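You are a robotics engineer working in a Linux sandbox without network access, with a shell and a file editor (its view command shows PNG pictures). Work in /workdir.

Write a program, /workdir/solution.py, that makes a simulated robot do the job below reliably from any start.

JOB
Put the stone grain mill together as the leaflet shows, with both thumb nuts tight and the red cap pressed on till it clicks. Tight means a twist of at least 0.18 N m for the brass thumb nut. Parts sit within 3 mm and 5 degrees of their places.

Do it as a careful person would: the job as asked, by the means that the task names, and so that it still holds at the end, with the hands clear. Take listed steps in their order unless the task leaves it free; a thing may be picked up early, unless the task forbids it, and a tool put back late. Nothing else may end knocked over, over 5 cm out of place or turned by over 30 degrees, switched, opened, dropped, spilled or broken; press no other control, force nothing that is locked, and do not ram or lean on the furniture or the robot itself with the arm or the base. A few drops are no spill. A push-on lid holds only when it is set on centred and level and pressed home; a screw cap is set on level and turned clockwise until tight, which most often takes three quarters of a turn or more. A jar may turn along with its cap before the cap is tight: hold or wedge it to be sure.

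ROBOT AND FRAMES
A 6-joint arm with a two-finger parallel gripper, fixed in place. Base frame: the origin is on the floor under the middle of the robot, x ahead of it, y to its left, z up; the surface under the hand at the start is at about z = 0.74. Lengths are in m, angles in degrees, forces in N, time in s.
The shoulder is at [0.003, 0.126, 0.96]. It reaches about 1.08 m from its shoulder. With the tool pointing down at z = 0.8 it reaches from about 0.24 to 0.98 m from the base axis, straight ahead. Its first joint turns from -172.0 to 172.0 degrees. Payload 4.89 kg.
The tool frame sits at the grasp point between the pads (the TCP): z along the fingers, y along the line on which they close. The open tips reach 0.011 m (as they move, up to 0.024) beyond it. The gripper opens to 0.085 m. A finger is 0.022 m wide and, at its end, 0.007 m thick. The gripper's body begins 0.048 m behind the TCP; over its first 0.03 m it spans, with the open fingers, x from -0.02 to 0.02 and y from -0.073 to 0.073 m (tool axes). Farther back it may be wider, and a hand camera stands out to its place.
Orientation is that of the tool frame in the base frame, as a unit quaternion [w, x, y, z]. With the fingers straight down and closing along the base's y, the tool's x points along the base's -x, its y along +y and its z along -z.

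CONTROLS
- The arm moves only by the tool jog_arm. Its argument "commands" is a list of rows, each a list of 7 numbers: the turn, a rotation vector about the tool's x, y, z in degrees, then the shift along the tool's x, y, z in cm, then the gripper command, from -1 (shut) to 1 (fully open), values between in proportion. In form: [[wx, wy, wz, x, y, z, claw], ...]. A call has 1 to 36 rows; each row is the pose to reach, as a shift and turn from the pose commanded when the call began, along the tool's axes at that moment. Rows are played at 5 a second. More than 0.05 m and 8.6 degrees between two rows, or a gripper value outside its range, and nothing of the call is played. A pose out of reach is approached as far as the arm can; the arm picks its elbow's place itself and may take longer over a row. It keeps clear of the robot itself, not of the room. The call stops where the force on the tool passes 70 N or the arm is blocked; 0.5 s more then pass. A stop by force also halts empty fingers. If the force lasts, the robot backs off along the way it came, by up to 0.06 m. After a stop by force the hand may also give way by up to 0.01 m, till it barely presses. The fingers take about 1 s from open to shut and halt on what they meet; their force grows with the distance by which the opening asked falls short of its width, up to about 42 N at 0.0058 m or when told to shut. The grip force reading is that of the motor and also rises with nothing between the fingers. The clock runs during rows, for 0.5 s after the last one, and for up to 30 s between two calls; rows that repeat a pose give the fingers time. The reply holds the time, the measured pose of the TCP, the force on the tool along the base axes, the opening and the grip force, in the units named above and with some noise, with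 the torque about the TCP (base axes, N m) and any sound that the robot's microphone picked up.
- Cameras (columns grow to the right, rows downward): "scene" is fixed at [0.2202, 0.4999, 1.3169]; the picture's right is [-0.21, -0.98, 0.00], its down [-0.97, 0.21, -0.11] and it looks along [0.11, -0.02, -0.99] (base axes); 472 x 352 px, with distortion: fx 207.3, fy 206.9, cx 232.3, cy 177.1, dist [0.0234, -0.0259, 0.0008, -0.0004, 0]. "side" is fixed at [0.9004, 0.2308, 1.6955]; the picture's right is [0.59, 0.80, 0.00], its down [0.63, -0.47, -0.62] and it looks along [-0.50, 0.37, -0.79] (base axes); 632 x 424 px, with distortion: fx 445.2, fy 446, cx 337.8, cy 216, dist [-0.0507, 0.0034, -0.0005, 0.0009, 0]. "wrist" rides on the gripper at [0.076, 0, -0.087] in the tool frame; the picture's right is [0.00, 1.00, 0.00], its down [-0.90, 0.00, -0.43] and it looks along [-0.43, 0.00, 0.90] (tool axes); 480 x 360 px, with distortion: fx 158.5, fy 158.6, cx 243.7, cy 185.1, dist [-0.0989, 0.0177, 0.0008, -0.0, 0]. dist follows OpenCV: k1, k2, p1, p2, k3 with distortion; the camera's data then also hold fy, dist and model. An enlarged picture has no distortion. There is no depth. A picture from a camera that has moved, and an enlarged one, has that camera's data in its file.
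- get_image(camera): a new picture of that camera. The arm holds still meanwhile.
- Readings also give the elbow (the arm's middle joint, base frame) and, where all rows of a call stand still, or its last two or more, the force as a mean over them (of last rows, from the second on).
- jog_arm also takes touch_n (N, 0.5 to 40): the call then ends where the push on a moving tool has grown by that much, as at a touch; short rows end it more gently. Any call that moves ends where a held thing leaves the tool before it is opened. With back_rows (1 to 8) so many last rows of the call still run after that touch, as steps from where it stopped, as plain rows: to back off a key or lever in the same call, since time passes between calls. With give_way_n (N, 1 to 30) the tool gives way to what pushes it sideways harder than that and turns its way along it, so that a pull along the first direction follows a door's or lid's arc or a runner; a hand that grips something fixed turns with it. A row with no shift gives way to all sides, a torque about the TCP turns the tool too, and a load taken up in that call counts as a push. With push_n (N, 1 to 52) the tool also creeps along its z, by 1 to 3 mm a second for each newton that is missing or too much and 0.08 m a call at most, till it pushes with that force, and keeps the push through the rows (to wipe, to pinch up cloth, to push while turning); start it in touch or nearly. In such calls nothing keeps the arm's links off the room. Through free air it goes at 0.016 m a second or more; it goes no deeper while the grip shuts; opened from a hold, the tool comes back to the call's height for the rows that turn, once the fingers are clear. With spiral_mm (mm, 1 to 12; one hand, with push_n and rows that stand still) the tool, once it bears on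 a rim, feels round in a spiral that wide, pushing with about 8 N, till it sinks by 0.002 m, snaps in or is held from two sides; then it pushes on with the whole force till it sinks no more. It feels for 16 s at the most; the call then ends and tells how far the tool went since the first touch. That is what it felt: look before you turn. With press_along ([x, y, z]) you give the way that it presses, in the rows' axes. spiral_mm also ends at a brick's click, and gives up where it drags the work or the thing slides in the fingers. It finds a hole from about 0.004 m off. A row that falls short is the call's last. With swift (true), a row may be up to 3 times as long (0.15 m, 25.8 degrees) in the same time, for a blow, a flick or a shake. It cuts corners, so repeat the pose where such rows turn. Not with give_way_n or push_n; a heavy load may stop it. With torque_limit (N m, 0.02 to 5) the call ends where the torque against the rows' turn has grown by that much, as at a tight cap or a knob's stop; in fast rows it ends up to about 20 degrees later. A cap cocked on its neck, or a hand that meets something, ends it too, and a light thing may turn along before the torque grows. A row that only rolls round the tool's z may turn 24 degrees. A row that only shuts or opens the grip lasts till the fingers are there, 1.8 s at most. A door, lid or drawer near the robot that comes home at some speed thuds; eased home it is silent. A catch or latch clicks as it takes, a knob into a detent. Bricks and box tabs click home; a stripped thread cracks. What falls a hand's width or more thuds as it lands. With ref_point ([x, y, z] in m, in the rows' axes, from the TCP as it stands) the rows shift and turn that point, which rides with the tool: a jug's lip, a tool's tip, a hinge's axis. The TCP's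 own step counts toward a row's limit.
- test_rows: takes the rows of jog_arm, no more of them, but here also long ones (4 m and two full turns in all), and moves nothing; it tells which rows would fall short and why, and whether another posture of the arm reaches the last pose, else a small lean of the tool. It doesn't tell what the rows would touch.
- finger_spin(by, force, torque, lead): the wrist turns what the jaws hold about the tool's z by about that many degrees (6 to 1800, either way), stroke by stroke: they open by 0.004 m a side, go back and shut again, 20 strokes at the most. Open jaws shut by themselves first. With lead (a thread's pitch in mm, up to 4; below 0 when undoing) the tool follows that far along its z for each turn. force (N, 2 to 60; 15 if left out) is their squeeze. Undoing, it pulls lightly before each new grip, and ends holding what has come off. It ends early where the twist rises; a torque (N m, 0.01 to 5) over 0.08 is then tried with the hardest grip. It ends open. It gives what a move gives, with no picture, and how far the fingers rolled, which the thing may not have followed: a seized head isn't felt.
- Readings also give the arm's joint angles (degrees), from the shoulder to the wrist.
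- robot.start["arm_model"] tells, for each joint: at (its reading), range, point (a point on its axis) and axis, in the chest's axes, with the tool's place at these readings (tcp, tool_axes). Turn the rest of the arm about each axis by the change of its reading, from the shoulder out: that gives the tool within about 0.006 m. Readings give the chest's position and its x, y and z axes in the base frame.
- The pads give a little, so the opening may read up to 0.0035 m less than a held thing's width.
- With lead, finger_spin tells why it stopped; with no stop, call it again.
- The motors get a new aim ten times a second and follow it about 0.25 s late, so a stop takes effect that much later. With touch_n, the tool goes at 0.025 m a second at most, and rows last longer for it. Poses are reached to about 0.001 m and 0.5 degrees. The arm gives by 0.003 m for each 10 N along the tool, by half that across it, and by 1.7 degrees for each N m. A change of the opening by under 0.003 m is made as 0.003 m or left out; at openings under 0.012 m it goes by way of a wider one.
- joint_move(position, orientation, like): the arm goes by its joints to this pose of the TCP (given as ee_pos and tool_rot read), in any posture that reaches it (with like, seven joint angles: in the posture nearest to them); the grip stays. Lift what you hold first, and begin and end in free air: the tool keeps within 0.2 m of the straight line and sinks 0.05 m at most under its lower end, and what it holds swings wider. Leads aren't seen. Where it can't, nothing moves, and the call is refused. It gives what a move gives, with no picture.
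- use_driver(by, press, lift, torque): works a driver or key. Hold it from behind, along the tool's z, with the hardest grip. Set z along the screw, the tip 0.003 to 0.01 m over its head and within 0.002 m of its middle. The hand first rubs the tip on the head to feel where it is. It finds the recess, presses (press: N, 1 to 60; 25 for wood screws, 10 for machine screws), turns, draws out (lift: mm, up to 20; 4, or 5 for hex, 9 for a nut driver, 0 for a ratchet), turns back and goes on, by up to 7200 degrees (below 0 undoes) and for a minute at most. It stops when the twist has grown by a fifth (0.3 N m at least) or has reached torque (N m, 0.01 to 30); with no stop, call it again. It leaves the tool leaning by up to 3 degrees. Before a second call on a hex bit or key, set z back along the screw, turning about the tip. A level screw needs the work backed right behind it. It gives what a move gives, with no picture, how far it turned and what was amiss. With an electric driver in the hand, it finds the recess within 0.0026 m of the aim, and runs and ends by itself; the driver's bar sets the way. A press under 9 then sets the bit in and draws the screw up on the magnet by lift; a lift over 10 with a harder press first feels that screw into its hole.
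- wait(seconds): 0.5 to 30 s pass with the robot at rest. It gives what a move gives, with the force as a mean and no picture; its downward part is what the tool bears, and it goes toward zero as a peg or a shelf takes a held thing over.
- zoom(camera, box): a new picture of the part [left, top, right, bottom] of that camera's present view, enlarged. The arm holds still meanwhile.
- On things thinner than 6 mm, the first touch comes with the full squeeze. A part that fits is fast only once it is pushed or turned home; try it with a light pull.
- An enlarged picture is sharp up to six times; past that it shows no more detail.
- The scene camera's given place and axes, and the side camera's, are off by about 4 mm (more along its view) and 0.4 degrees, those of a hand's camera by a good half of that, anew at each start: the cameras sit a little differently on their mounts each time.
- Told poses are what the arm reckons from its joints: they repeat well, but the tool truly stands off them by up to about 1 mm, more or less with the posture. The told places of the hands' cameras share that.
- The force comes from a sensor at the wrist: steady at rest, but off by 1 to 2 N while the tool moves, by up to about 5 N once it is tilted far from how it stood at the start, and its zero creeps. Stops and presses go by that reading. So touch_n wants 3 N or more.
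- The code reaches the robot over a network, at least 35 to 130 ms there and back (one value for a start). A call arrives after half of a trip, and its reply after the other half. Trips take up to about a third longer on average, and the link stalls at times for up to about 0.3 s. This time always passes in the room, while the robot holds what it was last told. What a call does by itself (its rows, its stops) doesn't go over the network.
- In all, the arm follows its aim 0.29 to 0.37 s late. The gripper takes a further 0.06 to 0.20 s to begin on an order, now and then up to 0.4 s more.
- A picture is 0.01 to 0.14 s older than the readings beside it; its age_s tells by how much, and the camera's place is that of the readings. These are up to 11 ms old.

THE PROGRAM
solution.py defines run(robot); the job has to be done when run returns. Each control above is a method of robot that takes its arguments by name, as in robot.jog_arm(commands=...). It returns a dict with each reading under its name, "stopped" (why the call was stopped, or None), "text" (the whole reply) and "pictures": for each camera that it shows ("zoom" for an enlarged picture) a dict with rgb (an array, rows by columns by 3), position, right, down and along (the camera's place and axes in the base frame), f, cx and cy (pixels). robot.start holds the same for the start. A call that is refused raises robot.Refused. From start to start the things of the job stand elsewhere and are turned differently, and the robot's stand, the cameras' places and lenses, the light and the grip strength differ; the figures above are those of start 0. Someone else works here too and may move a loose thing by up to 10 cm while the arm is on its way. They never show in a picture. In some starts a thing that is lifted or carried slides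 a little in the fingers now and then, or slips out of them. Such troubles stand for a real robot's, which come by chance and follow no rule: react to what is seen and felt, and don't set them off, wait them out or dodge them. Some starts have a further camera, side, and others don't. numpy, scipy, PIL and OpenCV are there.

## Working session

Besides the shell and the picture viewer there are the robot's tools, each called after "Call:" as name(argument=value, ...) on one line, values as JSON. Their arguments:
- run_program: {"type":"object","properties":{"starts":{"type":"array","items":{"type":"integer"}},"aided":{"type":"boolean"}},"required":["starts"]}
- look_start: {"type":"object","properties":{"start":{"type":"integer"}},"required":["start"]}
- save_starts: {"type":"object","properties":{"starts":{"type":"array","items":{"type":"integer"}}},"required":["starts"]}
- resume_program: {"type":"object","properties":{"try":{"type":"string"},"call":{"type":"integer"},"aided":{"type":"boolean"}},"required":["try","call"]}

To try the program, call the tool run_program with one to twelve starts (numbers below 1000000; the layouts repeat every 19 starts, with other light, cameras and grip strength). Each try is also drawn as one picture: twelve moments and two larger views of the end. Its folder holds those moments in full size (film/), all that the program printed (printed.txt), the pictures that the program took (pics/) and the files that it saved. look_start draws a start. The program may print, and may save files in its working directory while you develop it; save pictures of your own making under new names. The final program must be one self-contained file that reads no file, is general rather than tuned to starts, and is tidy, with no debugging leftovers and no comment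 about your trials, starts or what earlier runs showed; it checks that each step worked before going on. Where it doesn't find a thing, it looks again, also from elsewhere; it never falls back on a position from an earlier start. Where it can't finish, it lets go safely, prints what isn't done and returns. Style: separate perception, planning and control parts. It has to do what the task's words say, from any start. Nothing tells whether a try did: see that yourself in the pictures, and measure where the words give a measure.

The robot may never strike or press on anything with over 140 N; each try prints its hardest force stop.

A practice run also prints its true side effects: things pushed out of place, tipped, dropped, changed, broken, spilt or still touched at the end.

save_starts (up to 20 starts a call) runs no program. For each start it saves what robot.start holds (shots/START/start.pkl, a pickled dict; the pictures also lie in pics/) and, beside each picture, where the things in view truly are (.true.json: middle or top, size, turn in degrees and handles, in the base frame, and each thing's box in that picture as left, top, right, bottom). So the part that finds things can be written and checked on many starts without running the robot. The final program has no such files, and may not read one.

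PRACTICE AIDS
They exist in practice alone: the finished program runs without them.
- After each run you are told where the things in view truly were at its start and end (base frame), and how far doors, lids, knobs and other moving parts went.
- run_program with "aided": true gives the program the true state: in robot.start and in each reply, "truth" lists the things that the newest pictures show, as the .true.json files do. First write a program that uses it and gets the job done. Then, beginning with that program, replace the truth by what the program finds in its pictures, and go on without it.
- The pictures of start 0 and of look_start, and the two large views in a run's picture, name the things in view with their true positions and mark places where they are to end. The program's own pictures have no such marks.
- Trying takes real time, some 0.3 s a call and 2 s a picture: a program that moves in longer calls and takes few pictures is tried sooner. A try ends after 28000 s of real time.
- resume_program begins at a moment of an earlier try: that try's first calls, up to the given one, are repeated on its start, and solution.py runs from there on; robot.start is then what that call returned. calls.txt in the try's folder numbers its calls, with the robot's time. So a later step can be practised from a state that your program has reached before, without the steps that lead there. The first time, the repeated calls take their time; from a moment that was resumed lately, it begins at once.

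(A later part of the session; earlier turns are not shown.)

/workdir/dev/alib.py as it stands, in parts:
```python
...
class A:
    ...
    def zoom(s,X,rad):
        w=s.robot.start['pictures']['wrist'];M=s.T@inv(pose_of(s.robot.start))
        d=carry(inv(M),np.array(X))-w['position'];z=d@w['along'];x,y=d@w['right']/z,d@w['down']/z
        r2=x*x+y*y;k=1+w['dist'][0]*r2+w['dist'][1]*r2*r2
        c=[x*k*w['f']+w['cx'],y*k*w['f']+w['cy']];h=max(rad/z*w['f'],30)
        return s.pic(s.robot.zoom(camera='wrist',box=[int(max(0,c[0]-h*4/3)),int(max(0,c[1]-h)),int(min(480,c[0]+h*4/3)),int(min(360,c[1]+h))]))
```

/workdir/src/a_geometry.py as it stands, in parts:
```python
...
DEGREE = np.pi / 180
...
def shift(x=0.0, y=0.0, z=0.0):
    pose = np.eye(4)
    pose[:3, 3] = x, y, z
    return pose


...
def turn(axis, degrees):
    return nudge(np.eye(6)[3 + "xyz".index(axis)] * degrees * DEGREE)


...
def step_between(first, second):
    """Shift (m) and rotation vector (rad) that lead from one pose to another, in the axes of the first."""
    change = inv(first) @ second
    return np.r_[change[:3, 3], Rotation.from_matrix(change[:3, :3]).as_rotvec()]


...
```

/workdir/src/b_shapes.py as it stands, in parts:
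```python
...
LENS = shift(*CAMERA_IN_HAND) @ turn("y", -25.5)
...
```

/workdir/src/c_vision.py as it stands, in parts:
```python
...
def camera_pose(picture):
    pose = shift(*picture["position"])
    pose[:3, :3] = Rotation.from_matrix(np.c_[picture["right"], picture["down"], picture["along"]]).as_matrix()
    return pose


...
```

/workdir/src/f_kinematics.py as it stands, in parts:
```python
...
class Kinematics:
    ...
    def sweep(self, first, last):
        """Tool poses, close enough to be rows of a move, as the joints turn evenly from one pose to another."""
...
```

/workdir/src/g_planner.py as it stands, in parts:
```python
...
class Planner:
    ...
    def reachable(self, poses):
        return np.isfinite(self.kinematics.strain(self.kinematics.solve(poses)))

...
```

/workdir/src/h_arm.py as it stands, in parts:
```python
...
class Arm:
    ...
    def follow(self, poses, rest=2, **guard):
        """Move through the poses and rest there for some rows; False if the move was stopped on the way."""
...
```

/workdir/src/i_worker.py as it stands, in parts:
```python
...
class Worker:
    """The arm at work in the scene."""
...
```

```bash
cd /workdir && cat src/i_worker.py src/j_job.py dev/log.py dev/dbg.py dev/ed.py dev/build.sh; cat /tmp/p5.py
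```

```text
# ======================================================================================
# Control: looking, picking up and setting down
# ======================================================================================

class Setback(Exception):
    """Something didn't work, though it may on another try."""


class Worker:
    """The arm at work in the scene."""

    def __init__(self, robot):
        self.arm, self.scene, self.kinematics = Arm(robot), Scene(), Kinematics(robot.start)
        self.planner = Planner(self.kinematics, self.scene)
        self.held = self.hold = None

    def travel(self, goal):
        rows = self.planner.route(self.arm.pose, goal, self.arm.width, self.held)
        if rows is None:
            raise Setback("no clear way for the arm")
        self.arm.aim = self.arm.pose
        if not self.arm.follow(rows):
            raise Setback(f"the arm was stopped: {self.arm.reading['stopped']}")

    def look(self, point, radius, at_held=False):
        blockers = [(hand_body(self.arm.width), self.arm.pose)]
        blockers += solids_of([self.held]) if self.held and not at_held else []
        return View(self.arm.picture(point, radius), self.scene.camera, blockers)

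    def look_from_above(self, spots, height, radius):
        """Views of (target, way of looking, direction that is down in the picture) spots, as far as they can be had."""
        views = []
        for target, way, down in spots:
            pose = self.planner.viewpoint(target, height, way, down)
            if pose is not None and self.planner.route(self.arm.pose, pose, self.arm.width, self.held):
                self.travel(pose)
                views.append(self.look(target, radius))
        return views

    def look_around(self, target, yaws, height, radius):
        outwards = unit((target - self.kinematics.root) * [1, 1, 0])
        downs = [carry(turn("z", yaw), outwards) for yaw in yaws]
        return self.look_from_above([(target, unit(-UP - 0.35 * np.cos(2.8 * index + 1) * down), down)
                                     for index, down in enumerate(downs)], height, radius)

    def sweep_board(self, offset=0.0):
        board = self.scene.board.pose
        rows = [([-0.3, -0.1, 0.1, 0.3], -0.05, 0.4, 0.21), ([0.27, 0, -0.27], 0.13, 0.45, 0.28)]
        return [view for places, y, height, radius in rows for view in self.look_from_above(
            [(carry(board, np.array([x + offset, y - offset, 0])), -UP, board[:3, 1]) for x in places], height, radius)]

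    def survey(self):
        """Find the board, calibrate the camera on the stand, and find everything else."""
        scene, base, wide = self.scene, self.kinematics.root * [1, 1, 0], []
        outwards = unit((self.arm.pose[:3, 3] - base) * [1, 1, 0])
        self.arm.glide(shift(z=0.06) @ self.arm.pose)
        for yaws in ((35, 0, -35), (-70, -15, 15, 70), (105, -105)):
            if scene.board.missing:
                ways = [carry(turn("z", yaw), outwards) for yaw in yaws]
                wide += self.look_from_above([(base + 0.62 * way + scene.ground * UP, -UP, way) for way in ways], 0.55, 1)
                scene.find_board(wide, base)
        if scene.board.missing:
            raise Setback("the board with the parts isn't found")
        views = self.sweep_board()
        scene.refit_board(views, 5)
        scene.search(views, [scene.stand])
        if not scene.stand.missing:
            scene.calibrate(self.look_around(scene.stand.middle - 0.02 * UP, (-130, -65, 0, 65, 130), 0.3, 0.115))
        if scene.stand.missing:
            raise Setback("the stand isn't found")
        scene.refit_board(views, 0)
        scene.find_leaflet(views + wide)
        scene.search(views, [scene.holder])
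        scene.search(views, scene.missing)

    def find_missing(self):
        """Look for whatever is missing: near its last place, then all over the board, then once more from elsewhere."""
        scene = self.scene
        for thing in scene.missing:
            if thing.missing and thing.local is not None:
                last = thing.middle * [1, 1, 0] + scene.ground * UP
                scene.search(self.look_around(last, (-60, 0, 60), 0.38, 0.22), scene.missing, last)
        for offset in (0.04, -0.04):
            if scene.missing:
                scene.search(self.sweep_board(offset), scene.missing)

    def pick(self, thing, seat):
        """Take a thing so that it can go to the seat, after a close look at it and at what stands round it."""
        scene, arm, planner = self.scene, self.arm, self.planner
        arm.set_opening(OPEN)
        transfer = planner.transfer(thing, seat)
        focus, radius = carry(thing.pose, transfer.hold.at[:3, 3]), thing.model.body.radius + 15 * MM
        views = []
        for pose in planner.outlooks(shift(z=planner.HOVER) @ transfer.tool, OPEN, None, thing, focus, 2 * radius):
            self.travel(pose)
            views.append(self.look(thing.middle, radius))
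        scene.review(self.look(thing.middle, 1), thing.middle)
        if not views or not scene.confirm(thing, views) or scene.missing:
            raise Setback("things aren't where they were")
        transfer = planner.transfer(thing, seat)
        if transfer is None or transfer.blockers:
            raise Setback(f"no room to take the {thing.model.name}")
        arm.set_opening(transfer.hold.wide)
        self.travel(shift(z=planner.HOVER) @ transfer.tool)
        arm.trim(shift(z=planner.HOVER) @ transfer.tool, 0 * UP)
        arm.glide(transfer.tool, touch_n=4)
        if norm(step_between(arm.pose, transfer.tool)[:3]) > 2.5 * MM:
            raise Setback(f"the fingers met something on their way to the {thing.model.name}")
        arm.set_opening(0)
        if not -4.5 * MM < arm.width - transfer.hold.width < 2 * MM:
            arm.set_opening(transfer.hold.wide)
            raise Setback(f"the fingers missed the {thing.model.name}")
        self.held, self.hold = thing, transfer.hold
        thing.put(transfer.hold.centred(thing.pose, arm.pose), arm)
        if not arm.slide(planner.HOVER * UP):
            raise Setback(f"the {thing.model.name} didn't come up")

    def measure_held(self):
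        """See how the held part sits in the fingers."""
        thing = self.held
        view = self.look(thing.middle, thing.model.body.radius + 10 * MM, at_held=True)
        pivot = inv(thing.local) @ shift(z=tip_reach(self.hold.width) - 5 * MM)
        spreads = leeway(0.7, 0.7, 0.4, 0.5, 0.7, 0.7), leeway(4, 1, 4, 2, 8, 3)
        find = examine(thing.model, thing.pose, [view], spreads, 3 * MM, pivot)
        if find.edges < 0.45:
            raise Setback(f"the {thing.model.name} isn't seen in the fingers")
        thing.put(find.pose, self.arm)

    def let_go(self, bearer=None):
        """Open the fingers a little and lift the hand clear."""
        thing, self.held = self.held, None
        thing.put(thing.pose, bearer)
        self.arm.set_opening(self.hold.loose)

    def tool_for(self, seat):
        """The tool pose that brings the held part, as it now sits, into the seat."""
        reach = self.planner.giving(self.held, self.hold, inv(self.held.local), seat)
        if reach.tool is None or reach.blockers:
            raise Setback(f"the {self.held.model.name} can't be brought to its place")
        return reach.tool

    def set_down(self, seat):
        """Put the held part down in a waiting place."""
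        self.travel(shift(*seat.way[-1]) @ self.tool_for(seat))
        self.measure_held()
        tool = self.tool_for(seat)
        self.travel(shift(*seat.way[-1]) @ tool)
        self.arm.glide(shift(z=-4 * MM) @ tool, touch_n=3)
        self.let_go()
        self.arm.slide(self.planner.HOVER * UP)
# ======================================================================================
# Control: the job
# ======================================================================================

class Assembler(Worker):
    """Fits the parts to the mill."""

    # Where, in notches of the arm across the way in, a part is tried if it doesn't go in at once.
    PROBES = ((0, 0), (1, 0), (-1, 0), (0, 1), (0, -1), (1, 1), (-1, -1), (1, -1), (-1, 1), (2, 0), (-2, 0), (0, 2), (0, -2))

    def guide_of(self, step):
        return next(thing for thing in self.scene.mill if thing.model is step.guide)

    def line_up(self, step):
        """Look at the mill and at the held part from close by, and give the part's seat as it is then known."""
        scene, planner, held = self.scene, self.planner, self.held
        seat, guide = planner.seat(step), self.guide_of(step)
        mouth = shift(*seat.way[-1]) @ self.tool_for(seat)
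        focus, radius = carry(scene.stand.pose, step.focus), step.radius
        wide, close = [], []
        for pose in planner.outlooks(mouth, self.arm.width, held, guide, focus, radius):
            self.travel(pose)
            wide = wide or [self.look(scene.stand.middle, 0.13)]
            close.append(self.look(focus, radius))
        if not scene.confirm_mill(wide, close, guide):
            raise Setback("the mill isn't where it was")
        self.measure_held()
        return planner.seat(step, guide)

    def feel_in(self, goal, way, across, beyond):
        """Move the held part along the way until it bears, trying a little aside where it catches.

        Gives how far short of the goal it has ended.
        """
        arm, line, caught, probes = self.arm, self.arm.aim, np.inf, iter(self.PROBES)

        def short():
            return (goal - arm.pose)[:3, 3] @ way

        while True:
            arm.slide((short() + beyond) * way, 2 * MM, touch_n=5)
            if short() < 1.5 * MM:
                return short()
            if short() < caught - 2 * MM:
                line, caught, probes = arm.pose, short(), iter(self.PROBES[1:])
            probe = next(probes, None)
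            if probe is None:
                return short()
            arm.slide(-2 * MM * way)
            arm.glide(shift(*arm.NOTCH * np.array(probe) @ across - 2 * MM * way) @ line)

    def lower(self, step):
        """Lower the held part into its place till it bears; how far above the place it has stopped."""
        seat = self.line_up(step)
        tool = self.tool_for(seat)
        mouth = shift(*seat.way[-1] - 5 * MM * UP) @ tool
        self.travel(mouth)
        self.arm.trim(mouth, self.held.local[:3, 3])
        across = np.array([np.cross(tool[:3, 1], UP), tool[:3, 1]])
        return self.feel_in(tool, -UP, across, 0 if step.drop else 3 * MM)

    def fit_part(self, step):
        if self.lower(step) > 2 * MM:
            raise Setback(f"the {step.model.name} doesn't go on")
        self.leave(step)

    def leave(self, step):
        thing = self.held
        self.let_go(self.scene.stand)
        thing.local = shift(*thing.local[:2, 3], step.z * MM) @ turn("z", heading(thing.local))
        self.arm.slide(max((step.entry - step.z) * MM, 0.04) * UP)

    def fit_drawer(self, step):
        arm, thing = self.arm, self.held
        seat = self.line_up(step)
        tool, (side, way) = self.tool_for(seat), self.scene.stand.pose[:3, :2].T
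        self.travel(shift(*seat.way[-1]) @ tool)
        arm.glide(shift(*seat.way[-2]) @ tool)
        arm.trim(shift(*seat.way[-2]) @ tool, carry(thing.local, np.array([0, 43, 18]) * MM))
        if self.feel_in(tool, way, np.array([side, UP]), 0) > 2 * MM:
            raise Setback("the flour catcher doesn't go in")
        self.let_go(self.scene.stand)
        arm.slide(self.planner.HOVER * UP)
        arm.set_opening(0)
        push = self.planner.pushing(step)
        self.travel(shift(*-(DRAWER_LET_GO + 6 * MM) * way + 40 * MM * UP) @ push)
        arm.slide(-40 * MM * UP, touch_n=4)
        arm.slide((DRAWER_LET_GO + 8 * MM) * way, 2 * MM, touch_n=3)
        thing.put(self.scene.stand.pose @ step.place, self.scene.stand)
        arm.slide(-6 * MM * way)
        arm.slide(self.planner.HOVER * UP)

    def fit_nut(self, step):
        seat = self.line_up(step)
        tool = self.tool_for(seat)
        mouth = shift(*seat.way[-1] - 5 * MM * UP) @ tool
        self.travel(mouth)
        self.arm.trim(mouth, self.held.local[:3, 3])
        self.arm.slide(-20 * MM * UP, 1.5 * MM, touch_n=4)
        for _ in range(4):
            print("NUT z", (self.held.pose[2, 3] - self.scene.stand.pose[2, 3]) * 1e3)
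            self.arm.spin(by=1800, lead=1.25, torque=0.25)
            if (self.held.pose[2, 3] - self.scene.stand.pose[2, 3]) < (step.z + 1) * MM:
                break
        self.leave(step)

    def fit_cap(self, step):
        seat = self.line_up(step)
        tool = self.tool_for(seat)
        mouth = shift(*seat.way[-1] - 5 * MM * UP) @ tool
        self.travel(mouth)
        self.arm.trim(mouth, self.held.local[:3, 3])
        self.arm.slide(-20 * MM * UP, 1.5 * MM, touch_n=4)
        print("CAP z", (self.held.pose[2, 3] - self.scene.stand.pose[2, 3]) * 1e3)
        self.arm.slide(-20 * MM * UP, 1.5 * MM, touch_n=25)
        print("CAP z", (self.held.pose[2, 3] - self.scene.stand.pose[2, 3]) * 1e3)
        self.arm.slide(MM * UP)
        self.leave(step)

    def fetch(self, step):
        """Pick up a part for the step, first moving what is in its way, or the part itself, to a waiting place."""
        planner = self.planner
        for _ in range(8):
            seat = planner.seat(step)
            things = [thing for thing in self.scene.loose if thing.model is step.model and not thing.missing]
            if not things:
                raise Setback(f"the {step.model.name} isn't found")
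            options = [(planner.transfer(thing, seat), thing) for thing in things]
            transfer, thing = min(options, key=lambda option: option[0].cost if option[0] else np.inf)
            if transfer and not transfer.blockers:
                return self.pick(thing, seat)
            thing = transfer.blockers[0] if transfer else thing
            waiting = planner.detour(thing, None if transfer else seat)
            if waiting is None:
                break
            self.pick(thing, waiting)
            self.set_down(waiting)
        raise Setback(f"no way is found to bring the {step.model.name} to its place")

    def do(self, step):
        for attempt in range(3):
            try:
                self.fetch(step)
                break
            except Setback:
                if self.held or attempt == 2:
                    raise
                self.arm.slide(0.03 * UP)
                self.find_missing()
        {DRAWER: self.fit_drawer, NUT: self.fit_nut, CAP: self.fit_cap}.get(step.model, self.fit_part)(step)


def run(robot):
    assembler = Assembler(robot)
    assembler.survey()
    assembler.find_missing()
    for step in STEPS:
        assembler.do(step)


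# ---------------------------------------------------------------- dev logging
import pickle, time, traceback, re
np.set_printoptions(precision=2, suppress=True, linewidth=200)
W=None; TRUTH={}; NPIC=[0]; OV=[]
TN={'beech mill stand':STAND,'bronze bush':BUSH,'flat-sided bed stone':BED,'steel spindle':SPINDLE,'white spacer ring':RING,'round runner stone':RUNNER,'beech casing':CASING,'copper hopper':HOPPER,'dark bridge bar':BRIDGE,'black crank':CRANK,'flour catcher':DRAWER,'black sleeve':SLEEVE,'brass thumb nut':NUT,'red spindle cap':CAP}
def fmt(P): return f"{P[:3,3]*1e3} yaw {heading(P):.1f} tilt {angle_between(P[:3,2],UP):.1f}"
def stepf(a,b): return step_between(a,b)*[1e3,1e3,1e3,57.3,57.3,57.3]
class Spy:
    def __init__(s,r): s.r=r; s.start=r.start; s.Refused=r.Refused; s.n=0
    def __getattr__(s,k):
        f=getattr(s.r,k)
        def g(**a):
            o=f(**a); s.n+=1
            if k=='zoom': NPIC[0]=s.n; TRUTH['last']=o.get('truth',[])
            extra={x:y for x,y in a.items() if x!='commands'}
            snd=re.findall(r'[^\n]*(?:sound|click|thud|crack)[^\n]*',o['text'])
            if k not in('zoom',) and (k!='jog_arm' or 'push_n' in a or o.get('stopped') or snd):
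                st=o.get('stopped'); st='touch' if st and 'as much as was asked' in st else st
                hp=(inv(W.scene.stand.pose)@shift(*o['ee_pos'])@shift(*W.arm.pose[:3,:3]@W.held.local[:3,3]))[:3,3]*1e3 if W.held else ''
                print(f"    #{s.n} {k[:6]} {list(extra.values())} {st} at{hp} F={np.array(o.get('mean force',o['ft_force']))} T={np.array(o['ft_torque'])} w={o['grip_width']*1e3:.1f} {snd or ''}")
                if k=='finger_spin' or 'spiral_mm' in a: print('      ',o['text'].split('ee_pos')[0].replace('\n',' | ')[:400])
            if k=='jog_arm' and not o.get('stopped'):
                r=a['commands'][-1]; e=stepf(W.arm.aim@nudge(np.r_[np.array(r[3:6])/100,np.array(r[:3])*DEGREE]),shift(*o['ee_pos'])@nudge(np.r_[0,0,0,Rotation.from_quat(np.roll(o['tool_rot'],-1)).as_rotvec()]))
                if np.abs(e).max()>3 and 'push_n' not in a: print('  SHORT',s.n,len(a['commands']),e,o['text'].replace('\n',' | ')[:900])
            return o
        return g
_examine=examine
QUIET=[0]
def examine(model,pose,views,spreads,*a,**k):
    f=_examine(model,pose,views,spreads,*a,**k)
    if not QUIET[0]:
        print(f"    see {model.name} #{NPIC[0]} e{f.edges:.2f} p{f.paint:.2f} s{f.shown:.2f} d{stepf(pose@shift(*model.body.middle),f.pose@shift(*model.body.middle))}")
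        OV.append((NPIC[0],model.name,f.pose,pose,[v.n for v in views]))
    return f
VIEWS={}
def wrap(cls,name,quiet=False,after=None,say=True):
    f=getattr(cls,name)
    def g(self,*a,**k):
        if say: print(f"{name} {[getattr(getattr(x,'model',None),'name','') for x in a if hasattr(x,'model')]} #{W.arm.robot.n} t={W.arm.reading['t']:.0f}")
        QUIET[0]+=quiet
        try: r=f(self,*a,**k)
        except Setback as e:
            if not getattr(e,'said',0): e.said=1; print('!!! SETBACK',e,f'#{W.arm.robot.n}')
            raise
        finally: QUIET[0]-=quiet
        if after: after(self,r,*a)
        return r
    setattr(cls,name,g)
def a_look(w,v,*a):
    v.n=NPIC[0]; VIEWS[v.n]=(v.told,v.lens,v.rgb.astype('u1'),w.arm.pose,w.arm.width)
def a_survey(w,r): print('  cam',stepf(SAME,w.scene.camera.correction),'stand',fmt(w.scene.stand.pose),'missing',[t.model.name for t in w.scene.missing])
def a_pick(w,r,t,s): print('  held',t.model.name,'w %.1f'%(w.arm.width*1e3),'lean %.0f'%np.degrees(np.arcsin(w.arm.pose[2,0])),'F',w.arm.force)
def a_lower(w,r,st): print('  LOWER',st.model.name,'gap %.1f'%(r*1e3),'in stand',fmt(inv(w.scene.stand.pose)@w.held.pose),'F',w.arm.force)
def a_align(a,r,tool,p):
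    if W.held: print('  trim err',(carry(a.pose,p)-carry(tool,p))*1e3,stepf(tool,a.pose)[3:])
def a_do(w,r,st):
    if 'truth' in w.arm.robot.start:
        w.look(w.scene.stand.middle,1); T=TRUTH['last']; S=[t for t in T if 'stand' in t['name']]
        for t in T if S else []:
            d=carry(inv(shift(*S[0]['centre'][:2],S[0]['foot_top_z'][0])@turn('z',S[0]['yaw'])),np.array(t['centre']))*1e3
            if TN.get(t['name']) in (st.model,SPINDLE) and norm(d[:2])<100: print('  TRUE',t['name'],d.round(1),'foot',round((t['foot_top_z'][0]-S[0]['foot_top_z'][0])*1e3),'yaw',t['yaw']-S[0]['yaw'],'tilt',t['tilt'],'| stand',S[0]['centre'],S[0]['yaw'])
def a_review(sc,r,*a):
    if sc.missing: print('  review missing',[t.model.name for t in sc.missing])
wrap(Worker,'look',after=a_look,say=False); wrap(Worker,'survey',True,a_survey); wrap(Worker,'find_missing',True,a_survey)
wrap(Worker,'pick',after=a_pick); wrap(Worker,'set_down'); wrap(Scene,'review',True,a_review,False)
wrap(Assembler,'lower',after=a_lower,say=False); wrap(Arm,'trim',after=a_align,say=False); wrap(Assembler,'do',after=a_do)
_init=Worker.__init__
def init(self,robot):
    global W
    W=self; _init(self,robot)
Worker.__init__=init
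STATES={}
def snap(w):
    sc=w.scene; ths=(*sc.fixtures,sc.stand,sc.holder,*sc.parts)
    return dict(things=[(t.local,'stand' if t.bearer is sc.stand else 'arm' if t.bearer else None,t.missing) for t in ths],reading={k:v for k,v in w.arm.reading.items() if k not in('pictures','truth')},aim=w.arm.aim,opening=w.arm.opening,
        hold=HOLDS[w.held.model].index(w.hold) if w.held else None,cam=(sc.camera.correction,sc.camera.board_colour))
for nm in ('do','line_up','pick'):
    def mk(f):
        def g(self,*a,**k):
            STATES[self.arm.robot.n]=snap(self); return f(self,*a,**k)
        return g
    setattr(Assembler,nm,mk(getattr(Assembler,nm)))
_run=run
def run(robot):
    t0=time.time()
    try: _run(Spy(robot))
    except Exception: traceback.print_exc(limit=-2,file=__import__('sys').stdout)
    print('END real %.0f s, cpu %.0f, sim %.0f s, calls %d'%(time.time()-t0,time.process_time(),W.arm.reading['t'],W.arm.robot.n))
    pickle.dump(dict(views={n:(a,b,cv2.imencode('.jpg',c,[1,97])[1],d,e) for n,(a,b,c,d,e) in VIEWS.items()},ov=OV,states={**STATES,'end':snap(W)},start=robot.start,cam=(W.scene.camera.correction,W.scene.camera.board_colour)),open('dbg.pkl','wb'))
exec(open('/workdir/dev/lib.py').read())
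MODELS={m.name:m for m in list(globals().values()) if isinstance(m,Model)}
def loadrun(r):
    D=pickle.load(open(glob.glob(f'/workdir/runs/{r}*/dbg.pkl')[0],'rb'));cam=Camera();cam.correction,cam.board_colour=D['cam'];V={}
    for n,(told,lens,jpg,T,w) in D['views'].items():
        V[n]=View(dict(position=told[:3,3],right=told[:3,0],down=told[:3,1],along=told[:3,2],f=lens[0,0],fy=lens[1,1],cx=lens[0,2],cy=lens[1,2],rgb=cv2.imdecode(jpg,1)),cam,[(hand_body(w),T)]);V[n].tool=T
    return D,V
def restore(D,n):
    class R: start=D['start']
    w=Assembler(R);S=D['states'][n];sc=w.scene
    w.arm.reading,w.arm.aim,w.arm.opening=S['reading'],S['aim'],S['opening'];sc.camera.correction,sc.camera.board_colour=S['cam']
    for t,(l,b,m) in zip((*sc.fixtures,sc.stand,sc.holder,*sc.parts),S['things']):
        t.local,t.bearer,t.missing=l,{'stand':sc.stand,'arm':w.arm,None:None}[b],m
        if b=='arm': w.held,w.hold=t,HOLDS[t.model][S['hold']]
    return w
def lean_of(tool): return np.degrees(np.arcsin(np.clip(tool[2,0],-1,1)))
if __name__=='__main__' and len(sys.argv)>2 and 'dbg' in sys.argv[0]:
    D,V=loadrun(sys.argv[1]);ns=[n for a in sys.argv[2:] for n in (range(int(a.split('-')[0]),int(a.split('-')[-1])+1)) if n in V]
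    ims=[overlay(V[n],list({name:(MODELS[name],P) for _,name,P,P0,vs in D['ov'] if n in vs}.values())) for n in ns]
    c=3 if len(ns)<=9 else 4
    sheet(ims,'/workdir/m1.png',cols=min(c,len(ns)),size=(1800//c,1350//c),labels=ns)
def sub(f,a,b):
    f='/workdir/'+f; s=open(f).read(); assert s.count(a)==1,(f,a[:60],s.count(a)); open(f,'w').write(s.replace(a,b))
#!/bin/bash
# usage: build.sh [extra dev files...]
cd /workdir; cat src/*.py "$@" > solution.py; python3 -c "import ast;ast.parse(open('solution.py').read())"; wc -l solution.py
exec(open('/workdir/dev/dbg.py').read().split("if __name__")[0])
D,V=loadrun('017_start3');K=Kinematics(D['start'])
m0=inv(V[4].tool)@V[4].told
for n,v in V.items():
    d=(v.told-v.tool@LENS)[:3,3]*1e3
    if n<34 or n%3==0: print(n,'base',d,'tool',v.tool[:3,:3].T@d,'J',K.solve([v.tool])[0].round())
```

```bash
cd /workdir && sed -i '/^m0=/d' /tmp/p5.py && python3 /tmp/p5.py; cat dev/lib.py
```

```text
3 base [ 0.13 -0.42 -0.63] tool [ 0.31 -0.15  0.69] J [ 77.  35.  32.  58.  92. -11.]
5 base [ 0.05 -0.69 -0.56] tool [ 0.42 -0.46  0.64] J [ 42.  36.  31.  58.  92. -11.]
7 base [ 0.09 -0.81 -0.53] tool [ 0.08 -0.8   0.55] J [  7.  35.  32.  59.  92. -10.]
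10 base [ 0.32 -0.51 -0.13] tool [ 0.49 -0.32  0.21] J [81. 26. 68. 85. 92. -8.]
12 base [ 0.06 -0.65 -0.52] tool [ 0.56 -0.07  0.62] J [ 65.  30.  63.  84.  94. -24.]
14 base [-0.54 -0.55 -0.62] tool [0.45 0.53 0.7 ] J [ 52.  42.  43.  78.  95. -38.]
16 base [-0.26 -0.84 -0.48] tool [0.34 0.78 0.54] J [ 44.  52.  27.  79.  99. -91.]
18 base [-0.07 -0.74 -0.63] tool [-0.2   0.81  0.5 ] J [  51.   46.   35.   96.   96. -129.]
20 base [-0.24 -0.64 -0.66] tool [-0.34  0.64  0.61] J [  68.   44.   35.   82.   98. -112.]
22 base [ 0.35 -1.12 -0.51] tool [-0.43 -1.12  0.44] J [73. 42. 37. 76. 81. 72.]
24 base [-0.14 -1.17 -0.66] tool [-1.11 -0.71  0.3 ] J [ 46.  22.  84. 112.  71. 107.]
26 base [ 0.14 -0.27 -0.75] tool [-0.03 -0.28  0.75] J [62. 34. 59. 96. 95. 56.]
28 base [ 0.45 -0.98 -0.48] tool [-0.84 -0.68  0.48] J [54. 53. 25. 66. 84. 74.]
30 base [-0.18 -0.54 -0.52] tool [0.34 0.51 0.47] J [ 55.  32.  61.  95.  80. -80.]
32 base [-0.32 -0.87 -0.53] tool [-0.78  0.71  0.2 ] J [  75.   21.   91.  128.  112. -129.]
36 base [ 0.62 -0.59 -0.04] tool [ 0.34 -0.79 -0.  ] J [ 49.  20. 119. 146.  87. -20.]
45 base [-0.22 -0.45 -0.47] tool [0.55 0.13 0.4 ] J [ 53.  19.  90. 116.  86. -26.]
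48 base [-0.32 -0.75 -0.47] tool [0.86 0.18 0.35] J [ 59.  28.  89. 125.  87. -21.]
99 base [ 0.   -0.48 -0.6 ] tool [ 0.32 -0.35  0.6 ] J [ 48.  42.  77. 119.  90.   6.]
111 base [ 0.65 -0.64 -0.28] tool [ 0.07 -0.91  0.28] J [ 58.  39.  73. 111.  90.   8.]
114 base [ 0.19 -0.74 -0.56] tool [ 0.45 -0.62  0.56] J [ 61.  45.  67. 112.  90.  11.]
120 base [ 0.27 -0.35 -0.52] tool [ 0.1  -0.43  0.52] J [ 61.  42.  72. 114.  90.  10.]
123 base [ 0.11 -0.37 -0.51] tool [0.38 0.12 0.5 ] J [ 82.  29. 103. 133.  90. -42.]
126 base [ 0.03 -0.61 -0.26] tool [0.52 0.31 0.26] J [ 86.  34.  95. 129.  90. -39.]
129 base [ 0.53 -0.75 -0.58] tool [-0.14 -0.91  0.57] J [73. 25. 75. 83. 79. 33.]
135 base [-0.11 -0.39 -0.41] tool [ 0.38 -0.13  0.41] J [ 89.  31. 100. 130.  90.  33.]
138 base [ 0.43 -0.5  -0.22] tool [ 0.17 -0.64  0.21] J [ 86.  34.  94. 129.  90.  31.]
147 base [ 0.11 -0.33 -0.4 ] tool [ 0.16 -0.32  0.4 ] J [ 60.  41.  71. 111.  90.  15.]
150 base [ 0.45 -0.47 -0.5 ] tool [ 0.01 -0.66  0.5 ] J [ 62.  48.  57. 105.  90.  17.]
174 base [ 0.   -0.42 -0.44] tool [ 0.41 -0.07  0.44] J [ 59.  45.  42.  87.  90. -21.]
177 base [ 0.24 -0.42 -0.74] tool [ 0.37 -0.31  0.74] J [ 62.  45.  41.  87.  90. -17.]
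201 base [ 0.13 -0.7  -0.54] tool [-0.87  0.14 -0.16] J [ 52.  18. 112. 171.  63. 152.]
204 base [-0.03 -1.01 -0.24] tool [-0.85 -0.02 -0.59] J [ 54.  27.  92. 162.  65. 155.]
213 base [ 0.03 -0.84 -0.69] tool [-1.07  0.02 -0.17] J [ 51.  25. 103. 170.  62. 152.]
219 base [ 0.12 -0.39 -0.88] tool [-0.13 -0.12  0.95] J [ 77.  41.  74.  85.  97. -11.]
228 base [-0.21 -0.84 -0.5 ] tool [-1.   -0.06 -0.03] J [ 53.  16. 100. 145.  76. 157.]
231 base [-0.15 -1.31 -0.61] tool [-1.44  0.08 -0.18] J [ 57.  16. 100. 147.  78. 160.]
258 base [-0.02 -1.08 -0.61] tool [-0.82  0.93 -0.01] J [  72.   22.   99.  161.  120. -149.]
import pickle,sys,glob,time
sys.path.insert(0,'/workdir/dev');from sheet import *
for f in sorted(glob.glob('/workdir/src/*.py')): exec(compile(open(f).read(),f,'exec'))
np.set_printoptions(precision=2,suppress=True,linewidth=200)
def overlay(view,items,k=2,crop=None):
    im=cv2.resize(view.rgb.astype('u1'),None,fx=k,fy=k,interpolation=cv2.INTER_CUBIC);A=[]
    for model,pose in items:
        s=Sighting(view,model,pose)
        if not len(s): continue
        px=s.expected(pose)[0];A.append(px)
        for p in px: cv2.circle(im,(int((p[0]+.5)*k*16-8),int((p[1]+.5)*k*16-8)),12,(0,255,255),-1,cv2.LINE_AA,4)
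    if crop and A:
        A=np.vstack(A);lo=np.maximum((A.min(0)-crop)*k,0).astype(int);hi=((A.max(0)+crop)*k).astype(int);im=im[lo[1]:hi[1],lo[0]:hi[0]]
    return im
def fmt(P):
    return f"{P[:3,3]*1e3} yaw {heading(P):.2f} tilt {angle_between(P[:3,2],UP):.2f}"
```

```bash
cd /workdir && cat > dev/x8.py <<'EOF'

np.set_printoptions(precision=2, suppress=True, linewidth=200)
def run(robot):
    w=Worker(robot); a=w.arm; P0=a.pose; rng=np.random.default_rng(1)
    print('start',(camera_pose(robot.start['pictures']['wrist'])-P0@LENS)[:3,3]*1e3)
    for i in range(14):
        g=shift(*rng.uniform(-.08,.08,2),rng.uniform(0,.08))@P0@turn('z',rng.uniform(-120,120))@turn('y',rng.uniform(-30,40))
        if not w.planner.reachable([g])[0]: continue
        rows=w.kinematics.sweep(a.pose,g); a.aim=a.pose; a.follow(rows+rows[-1:])
        A=a.pose
        c1=camera_pose(robot.zoom(camera='wrist',box=[200,150,280,210])['pictures']['zoom'])
        a.reading=robot.wait(seconds=1); B=a.pose
        c2=camera_pose(robot.get_image(camera='wrist')['pictures']['wrist'])
        a.reading=robot.wait(seconds=1); C=a.pose
        print(i,'B-A',(B-A)[:3,3]*1e3,'C-B',(C-B)[:3,3]*1e3,'c1-A',(c1-A@LENS)[:3,3]*1e3,'c2-B',(c2-B@LENS)[:3,3]*1e3,'c2-c1',(c2-c1)[:3,3]*1e3,'rot',step_between(B@LENS,c2)[3:]/DEGREE,'J',np.round(a.reading['joint angles']))
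EOF
dev/build.sh dev/x8.py
```

```text
1796 solution.py
```

Call:
run_program(starts=[3,7], aided=true)

```text
start 3: the program ran to its end; ended at 94 s after 65 calls; force stops 0; side effects: none; picture: runs/019_start3/film.png
truly, at the start (base frame, m): beech mill stand middle [0.311, 0.711, 0.851], turned -10.0 degrees; bronze bush middle [0.445, 0.63, 0.765], turned -144.0 degrees; flat-sided bed stone middle [-0.025, 0.655, 0.762], turned 0.0 degrees; steel spindle middle [-0.008, 0.77, 0.84], turned 0.0 degrees; white spacer ring middle [-0.029, 0.551, 0.756], turned -55.0 degrees; round runner stone middle [0.09, 0.655, 0.768], turned 0.0 degrees; beech casing middle [0.495, 0.768, 0.781], turned -9.0 degrees; copper hopper middle [0.665, 0.745, 0.778], turned 0.0 degrees; dark bridge bar middle [0.59, 0.635, 0.758], turned 0.0 degrees; black crank middle [0.094, 0.77, 0.789], turned 0.0 degrees; flour catcher middle [0.308, 0.522, 0.77], turned -21.0 degrees; black sleeve middle [0.399, 0.58, 0.777], turned -177.0 degrees; black sleeve middle [0.485, 0.675, 0.777], turned -89.0 degrees; brass thumb nut middle [0.611, 0.581, 0.759], turned 21.0 degrees; brass thumb nut middle [0.514, 0.589, 0.759], turned -146.0 degrees; red spindle cap middle [0.421, 0.498, 0.759], turned -34.0 degrees
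truly, at the end (base frame, m): beech mill stand middle [0.311, 0.711, 0.851], turned -10.0 degrees; bronze bush middle [0.445, 0.63, 0.765], turned -144.0 degrees; flat-sided bed stone middle [-0.025, 0.655, 0.762], turned 0.0 degrees; steel spindle middle [-0.008, 0.77, 0.84], turned 0.0 degrees; white spacer ring middle [-0.029, 0.551, 0.756], turned -55.0 degrees; round runner stone middle [0.09, 0.655, 0.768], turned 0.0 degrees; beech casing middle [0.495, 0.768, 0.781], turned -9.0 degrees; copper hopper middle [0.665, 0.745, 0.778], turned 0.0 degrees; dark bridge bar middle [0.59, 0.635, 0.758], turned 0.0 degrees; black crank middle [0.094, 0.77, 0.789], turned 0.0 degrees; flour catcher middle [0.308, 0.522, 0.77], turned -21.0 degrees; black sleeve middle [0.399, 0.58, 0.777], turned -177.0 degrees; black sleeve middle [0.485, 0.675, 0.777], turned -89.0 degrees; brass thumb nut middle [0.611, 0.581, 0.759], turned 21.0 degrees; brass thumb nut middle [0.514, 0.589, 0.759], turned -146.0 degrees; red spindle cap middle [0.421, 0.498, 0.759], turned -34.0 degrees
start [ 0.4 -0.9 -0.4]
0 B-A [0. 0. 0.] C-B [0. 0. 0.] c1-A [ 0.31 -1.08 -0.41] c2-B [ 0.31 -1.08 -0.41] c2-c1 [0. 0. 0.] rot [ 0.15 -0.1  90.15] J [ 45.  12.   0.  86.  90.  94. 152.]
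1 B-A [0. 0. 0.] C-B [ 0.   0.  -0.1] c1-A [ 0.14 -0.58 -0.49] c2-B [ 0.14 -0.58 -0.49] c2-c1 [0. 0. 0.] rot [ 0.08 -0.1  90.03] J [ 54.   1.   0. 104. 117. 115.  63.]
2 B-A [0. 0. 0.] C-B [0. 0. 0.] c1-A [-0.03 -0.98 -0.39] c2-B [-0.13 -0.98 -0.29] c2-c1 [-0.1  0.   0.1] rot [ 0.02 -0.01 90.11] J [ 39.   5.   0.  92.  94.  98. 108.]
4 B-A [0. 0. 0.] C-B [0. 0. 0.] c1-A [-0.2  -0.76 -0.69] c2-B [-0.2  -0.66 -0.69] c2-c1 [0.  0.1 0. ] rot [-0.1  -0.05 90.1 ] J [ 17. -18.   0. 125. 134.  63. 138.]
5 B-A [0. 0. 0.] C-B [0. 0. 0.] c1-A [-0.2  -0.59 -0.54] c2-B [-0.2  -0.59 -0.54] c2-c1 [0. 0. 0.] rot [ 0.06 -0.08 90.06] J [ 45.  23.   0.  70.  61. 111. -30.]
6 B-A [ 0.1  0.  -0.1] C-B [0. 0. 0.] c1-A [ 0.01 -1.17 -0.28] c2-B [-0.09 -1.17 -0.18] c2-c1 [0. 0. 0.] rot [-0.05  0.01 90.13] J [ 23. -11.   0. 105.  94.  77.  89.]
7 B-A [0. 0. 0.] C-B [0. 0. 0.] c1-A [ 0.11 -0.81 -0.27] c2-B [ 0.2  -0.67 -0.25] c2-c1 [0.1 0.  0. ] rot [ 0.16 -0.11 89.98] J [ 29. -13.   0. 116. 128.  98.  18.]
8 B-A [0. 0. 0.] C-B [0. 0. 0.] c1-A [ 0.35 -0.7  -0.79] c2-B [ 0.57 -0.7  -0.76] c2-c1 [0. 0. 0.] rot [-0.05  0.05 90.14] J [ 43.  25.   0.  62.  59.  97. -12.]
9 B-A [ 0.1  0.  -0.1] C-B [0. 0. 0.] c1-A [ 0.07 -0.21 -0.62] c2-B [-0.03 -0.21 -0.52] c2-c1 [0. 0. 0.] rot [ 0.03  0.06 90.12] J [ 45.  13.   0.  77.  68. 107. -36.]
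10 B-A [0. 0. 0.] C-B [0. 0. 0.] c1-A [ 0.05 -1.03 -0.47] c2-B [ 0.15 -1.03 -0.47] c2-c1 [0.1 0.  0. ] rot [ 0.05 -0.07 90.1 ] J [ 46.  12.   0.  85.  89. 105. 119.]
11 B-A [0. 0. 0.] C-B [ 0.   0.  -0.1] c1-A [ 0.09 -0.91 -0.96] c2-B [ 0.34 -0.91 -0.96] c2-c1 [0. 0. 0.] rot [ 0.06 -0.13 90.08] J [ 46.  -2.   0.  94.  94.  88. 136.]
12 B-A [0.  0.1 0. ] C-B [0. 0. 0.] c1-A [ 0.23 -1.11 -0.65] c2-B [ 0.23 -1.21 -0.75] c2-c1 [ 0.   0.  -0.1] rot [-0.05  0.03 90.15] J [ 14. -15.   0. 108.  82.  64.  65.]
13 B-A [0. 0. 0.] C-B [0. 0. 0.] c1-A [ 0.25 -1.09 -0.33] c2-B [ 0.25 -1.09 -0.43] c2-c1 [ 0.   0.  -0.1] rot [-0.05 -0.06 90.07] J [ 12. -20.   0. 117.  94.  52.  84.]

start 7: the program ran to its end; ended at 64 s after 37 calls; force stops 0; side effects: none; picture: runs/019_start7/film.png
truly, at the start (base frame, m): beech mill stand middle [0.282, 0.584, 0.851], turned -172.0 degrees; bronze bush middle [0.266, 0.353, 0.765], turned 30.0 degrees; flat-sided bed stone middle [0.058, 0.327, 0.762], turned -163.0 degrees; steel spindle middle [-0.008, 0.57, 0.84], turned 0.0 degrees; white spacer ring middle [-0.025, 0.351, 0.756], turned 173.0 degrees; round runner stone middle [0.09, 0.455, 0.768], turned 0.0 degrees; beech casing middle [0.488, 0.55, 0.781], turned -179.0 degrees; copper hopper middle [0.614, 0.57, 0.778], turned -178.0 degrees; dark bridge bar middle [0.642, 0.368, 0.758], turned 80.0 degrees; black crank middle [0.094, 0.57, 0.789], turned 0.0 degrees; flour catcher middle [0.185, 0.345, 0.77], turned 0.0 degrees; black sleeve middle [0.573, 0.304, 0.777], turned 178.0 degrees; black sleeve middle [0.312, 0.401, 0.777], turned -127.0 degrees; brass thumb nut middle [0.361, 0.317, 0.759], turned -92.0 degrees; brass thumb nut middle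 [0.712, 0.427, 0.759], turned -35.0 degrees; red spindle cap middle [0.456, 0.464, 0.759], turned 82.0 degrees
truly, at the end (base frame, m): beech mill stand middle [0.282, 0.584, 0.851], turned -172.0 degrees; bronze bush middle [0.266, 0.353, 0.765], turned 30.0 degrees; flat-sided bed stone middle [0.058, 0.327, 0.762], turned -163.0 degrees; steel spindle middle [-0.008, 0.57, 0.84], turned 0.0 degrees; white spacer ring middle [-0.025, 0.351, 0.756], turned 173.0 degrees; round runner stone middle [0.09, 0.455, 0.768], turned 0.0 degrees; beech casing middle [0.488, 0.55, 0.781], turned -179.0 degrees; copper hopper middle [0.614, 0.57, 0.778], turned -178.0 degrees; dark bridge bar middle [0.642, 0.368, 0.758], turned 80.0 degrees; black crank middle [0.094, 0.57, 0.789], turned 0.0 degrees; flour catcher middle [0.185, 0.345, 0.77], turned 0.0 degrees; black sleeve middle [0.573, 0.304, 0.777], turned 178.0 degrees; black sleeve middle [0.312, 0.401, 0.777], turned -127.0 degrees; brass thumb nut middle [0.361, 0.317, 0.759], turned -92.0 degrees; brass thumb nut middle [0.712, 0.427, 0.759], turned -35.0 degrees; red spindle cap middle [0.456, 0.464, 0.759], turned 82.0 degrees
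start [ 0.73  0.02 -0.55]
0 B-A [0. 0. 0.] C-B [0. 0. 0.] c1-A [ 0.42 -0.1  -0.15] c2-B [ 0.42 -0.1  -0.15] c2-c1 [0. 0. 0.] rot [-0.01  0.07 90.02] J [  96.   11.    0.   81.   85.   87. -156.]
1 B-A [0.  0.  0.1] C-B [0. 0. 0.] c1-A [ 0.88 -0.22 -0.28] c2-B [ 0.88 -0.32 -0.28] c2-c1 [ 0.  -0.1  0.1] rot [-0.03 -0.11 90.  ] J [110.  16.   0.  73.  74. 113. 125.]
2 B-A [0. 0. 0.] C-B [0. 0. 0.] c1-A [ 0.68 -0.45 -0.44] c2-B [ 0.68 -0.45 -0.44] c2-c1 [0. 0. 0.] rot [-0.02  0.01 90.03] J [ 95.   2.   0.  89.  82.  92. 165.]
5 B-A [-0.1  0.   0. ] C-B [0. 0. 0.] c1-A [ 0.33 -0.04 -0.41] c2-B [ 0.53  0.06 -0.4 ] c2-c1 [ 0.  -0.1  0. ] rot [ 0.04 -0.01 90.08] J [91. 19.  0. 70. 52. 84.  8.]
8 B-A [ 0.  -0.1  0. ] C-B [0. 0. 0.] c1-A [ 1.06  0.1  -0.64] c2-B [ 1.06  0.2  -0.64] c2-c1 [0. 0. 0.] rot [ 0.01 -0.05 90.06] J [89. 17.  0. 69. 60. 75. 28.]
9 B-A [0. 0. 0.] C-B [0. 0. 0.] c1-A [ 0.39  0.31 -0.41] c2-B [ 0.39  0.31 -0.41] c2-c1 [0. 0. 0.] rot [ 0.06 -0.09 90.05] J [96. 14.  0. 70. 57. 85. 11.]
11 B-A [0. 0. 0.] C-B [0. 0. 0.] c1-A [ 0.48 -0.15 -0.26] c2-B [ 0.48 -0.15 -0.36] c2-c1 [ 0.   0.  -0.1] rot [-0.07  0.01 89.99] J [ 105.    8.    0.   79.   90.   90. -164.]
```

```bash
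cd /workdir && cat dev/surveys.py dev/scenes.py dev/truths.py dev/t_scene.py; cat start0/pics/000_wrist.json
```

```text
exec(open('/workdir/dev/lib.py').read())
from truths import truths
TR=truths()
NAMES={'beech mill stand':STAND,'bronze bush':BUSH,'flat-sided bed stone':BED,'steel spindle':SPINDLE,'white spacer ring':RING,'round runner stone':RUNNER,'beech casing':CASING,'copper hopper':HOPPER,'dark bridge bar':BRIDGE,'black crank':CRANK,'flour catcher':DRAWER,'black sleeve':SLEEVE,'brass thumb nut':NUT,'red spindle cap':CAP}
FILES={int(f.split('start')[1].split('/')[0])%19:f for f in sorted(glob.glob('/workdir/runs/01[012]_start*/survey.pkl'))}
def load(s):
    S=pickle.load(open(FILES[s],'rb'));cam=Camera();V={}
    for t,p,T,w in S['P']: V.setdefault(t,[]).append(View(p,cam,[(hand_body(w),T)]))
    return S,cam,V
def true_pose(t):
    M=NAMES[t['name']];R=turn('z',t['yaw'])
    if t['tilt']>45: R=R@turn('x',t['tilt'])
    elif M is CRANK: R=R@turn('y',t['tilt'])
    return M,shift(*t['centre'])@R@shift(*-M.body.middle)
exec(open('/workdir/dev/surveys.py').read())
def scene(s):
    sc=Scene()
    for t,l in zip((*sc.fixtures,sc.stand,sc.holder,*sc.parts),pickle.load(open(f'dev/scene{s}.pkl','rb'))):
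        if l is not None: t.put(l)
    return sc,Planner(Kinematics(pickle.load(open(f'shots/{s}/start.pkl','rb'))),sc)
def lean_of(tool): return np.degrees(np.arcsin(np.clip(tool[2,0],-1,1)))
import re,ast,numpy as np
def truths():
    T={}
    for l in open('/workdir/all_truth.txt'):
        if l.startswith('START'): s=int(l.split()[1]);T[s]=[];continue
        m=re.match(r'\s+(.*?) (\[.*?\]) (\[.*?\]) (\S+) (\S+) (\[.*?\])',l)
        T[s].append(dict(name=m[1],centre=ast.literal_eval(m[2]),size=ast.literal_eval(m[3]),yaw=float(m[4]),tilt=float(m[5]),foot_top_z=ast.literal_eval(m[6])))
    return T
exec(open('/workdir/dev/surveys.py').read())
def err(M,P,Q):
    if M.period==0 and abs(Q[2,2])>.9: return norm(P[:2,3]-Q[:2,3])*1e3
    X=M.body.skin(.02);return min(norm(carry(P2,X)-carry(Q,X),axis=1).max() for P2 in M.turned(P))*1e3
LOG=[]
_ex=examine
def examine(*a,**k):
    f=_ex(*a,**k);LOG.append(f);return f
for s in map(int,sys.argv[1:]):
    S,cam,V=load(s);t0=time.time();T=[true_pose(t) for t in TR[s]];LOG.clear()
    sc=Scene();sc.camera=cam;W=V['survey']+V['back']
    sc.find_board(V['wide'],np.array([.06,0,.96]),.75);bb=best_of(LOG);sc.refit_board(W,5)
    c=sc.board.pose[:3,3];span=np.array([.48,.25])
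    sc.search(W,c,span,[sc.stand]);sc.calibrate(V['cal']);fl=[round(f.edges,2) for f in LOG[-2:]];sc.refit_board(W,0)
    sc.find_leaflet(V['back']+V['wide'])
    sc.search(W,c,span,[sc.holder]);sc.search(W,c,span,sc.missing)
    o=[]
    for t in [sc.leaflet]+sc.loose:
        if t.missing: o.append(t.model.name+' MISSING '+str([(round(f.edges,2),round(f.paint,2)) for f in LOG if f.model is t.model]));continue
        f=[f for f in LOG if f.pose is t.local][0];e=min([err(M,t.pose,Q) for M,Q in T if M is t.model] or [0])
        o.append('%s %.2f/%.2f%s'%(t.model.name.split()[-1][:4],f.edges,f.paint,' E%.0f'%e if e>3.5 else ''))
    print(s,'%.0fs'%(time.time()-t0),'board %.2f/%.2f'%bb[2:4],fl,'holder',np.round((inv(sc.board.pose)@sc.holder.pose)[:2,3]*1e3) if not sc.holder.missing else None,', '.join(o),flush=True)
    pickle.dump([(t.local) for t in (*sc.fixtures,sc.stand,sc.holder,*sc.parts)],open(f'dev/scene{s}.pkl','wb'))
{"position": [0.3547, 0.3144, 1.1277], "right": [0.0004, 1.0, 0.0002], "down": [0.9037, -0.0004, 0.4283], "along": [0.4283, 0.0, -0.9037], "f": 158.5, "cx": 243.7, "cy": 185.1, "fy": 158.6, "dist": [-0.0989, 0.0177, 0.0008, -0.0, 0], "model": "radial", "age_s": 0.032}
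```

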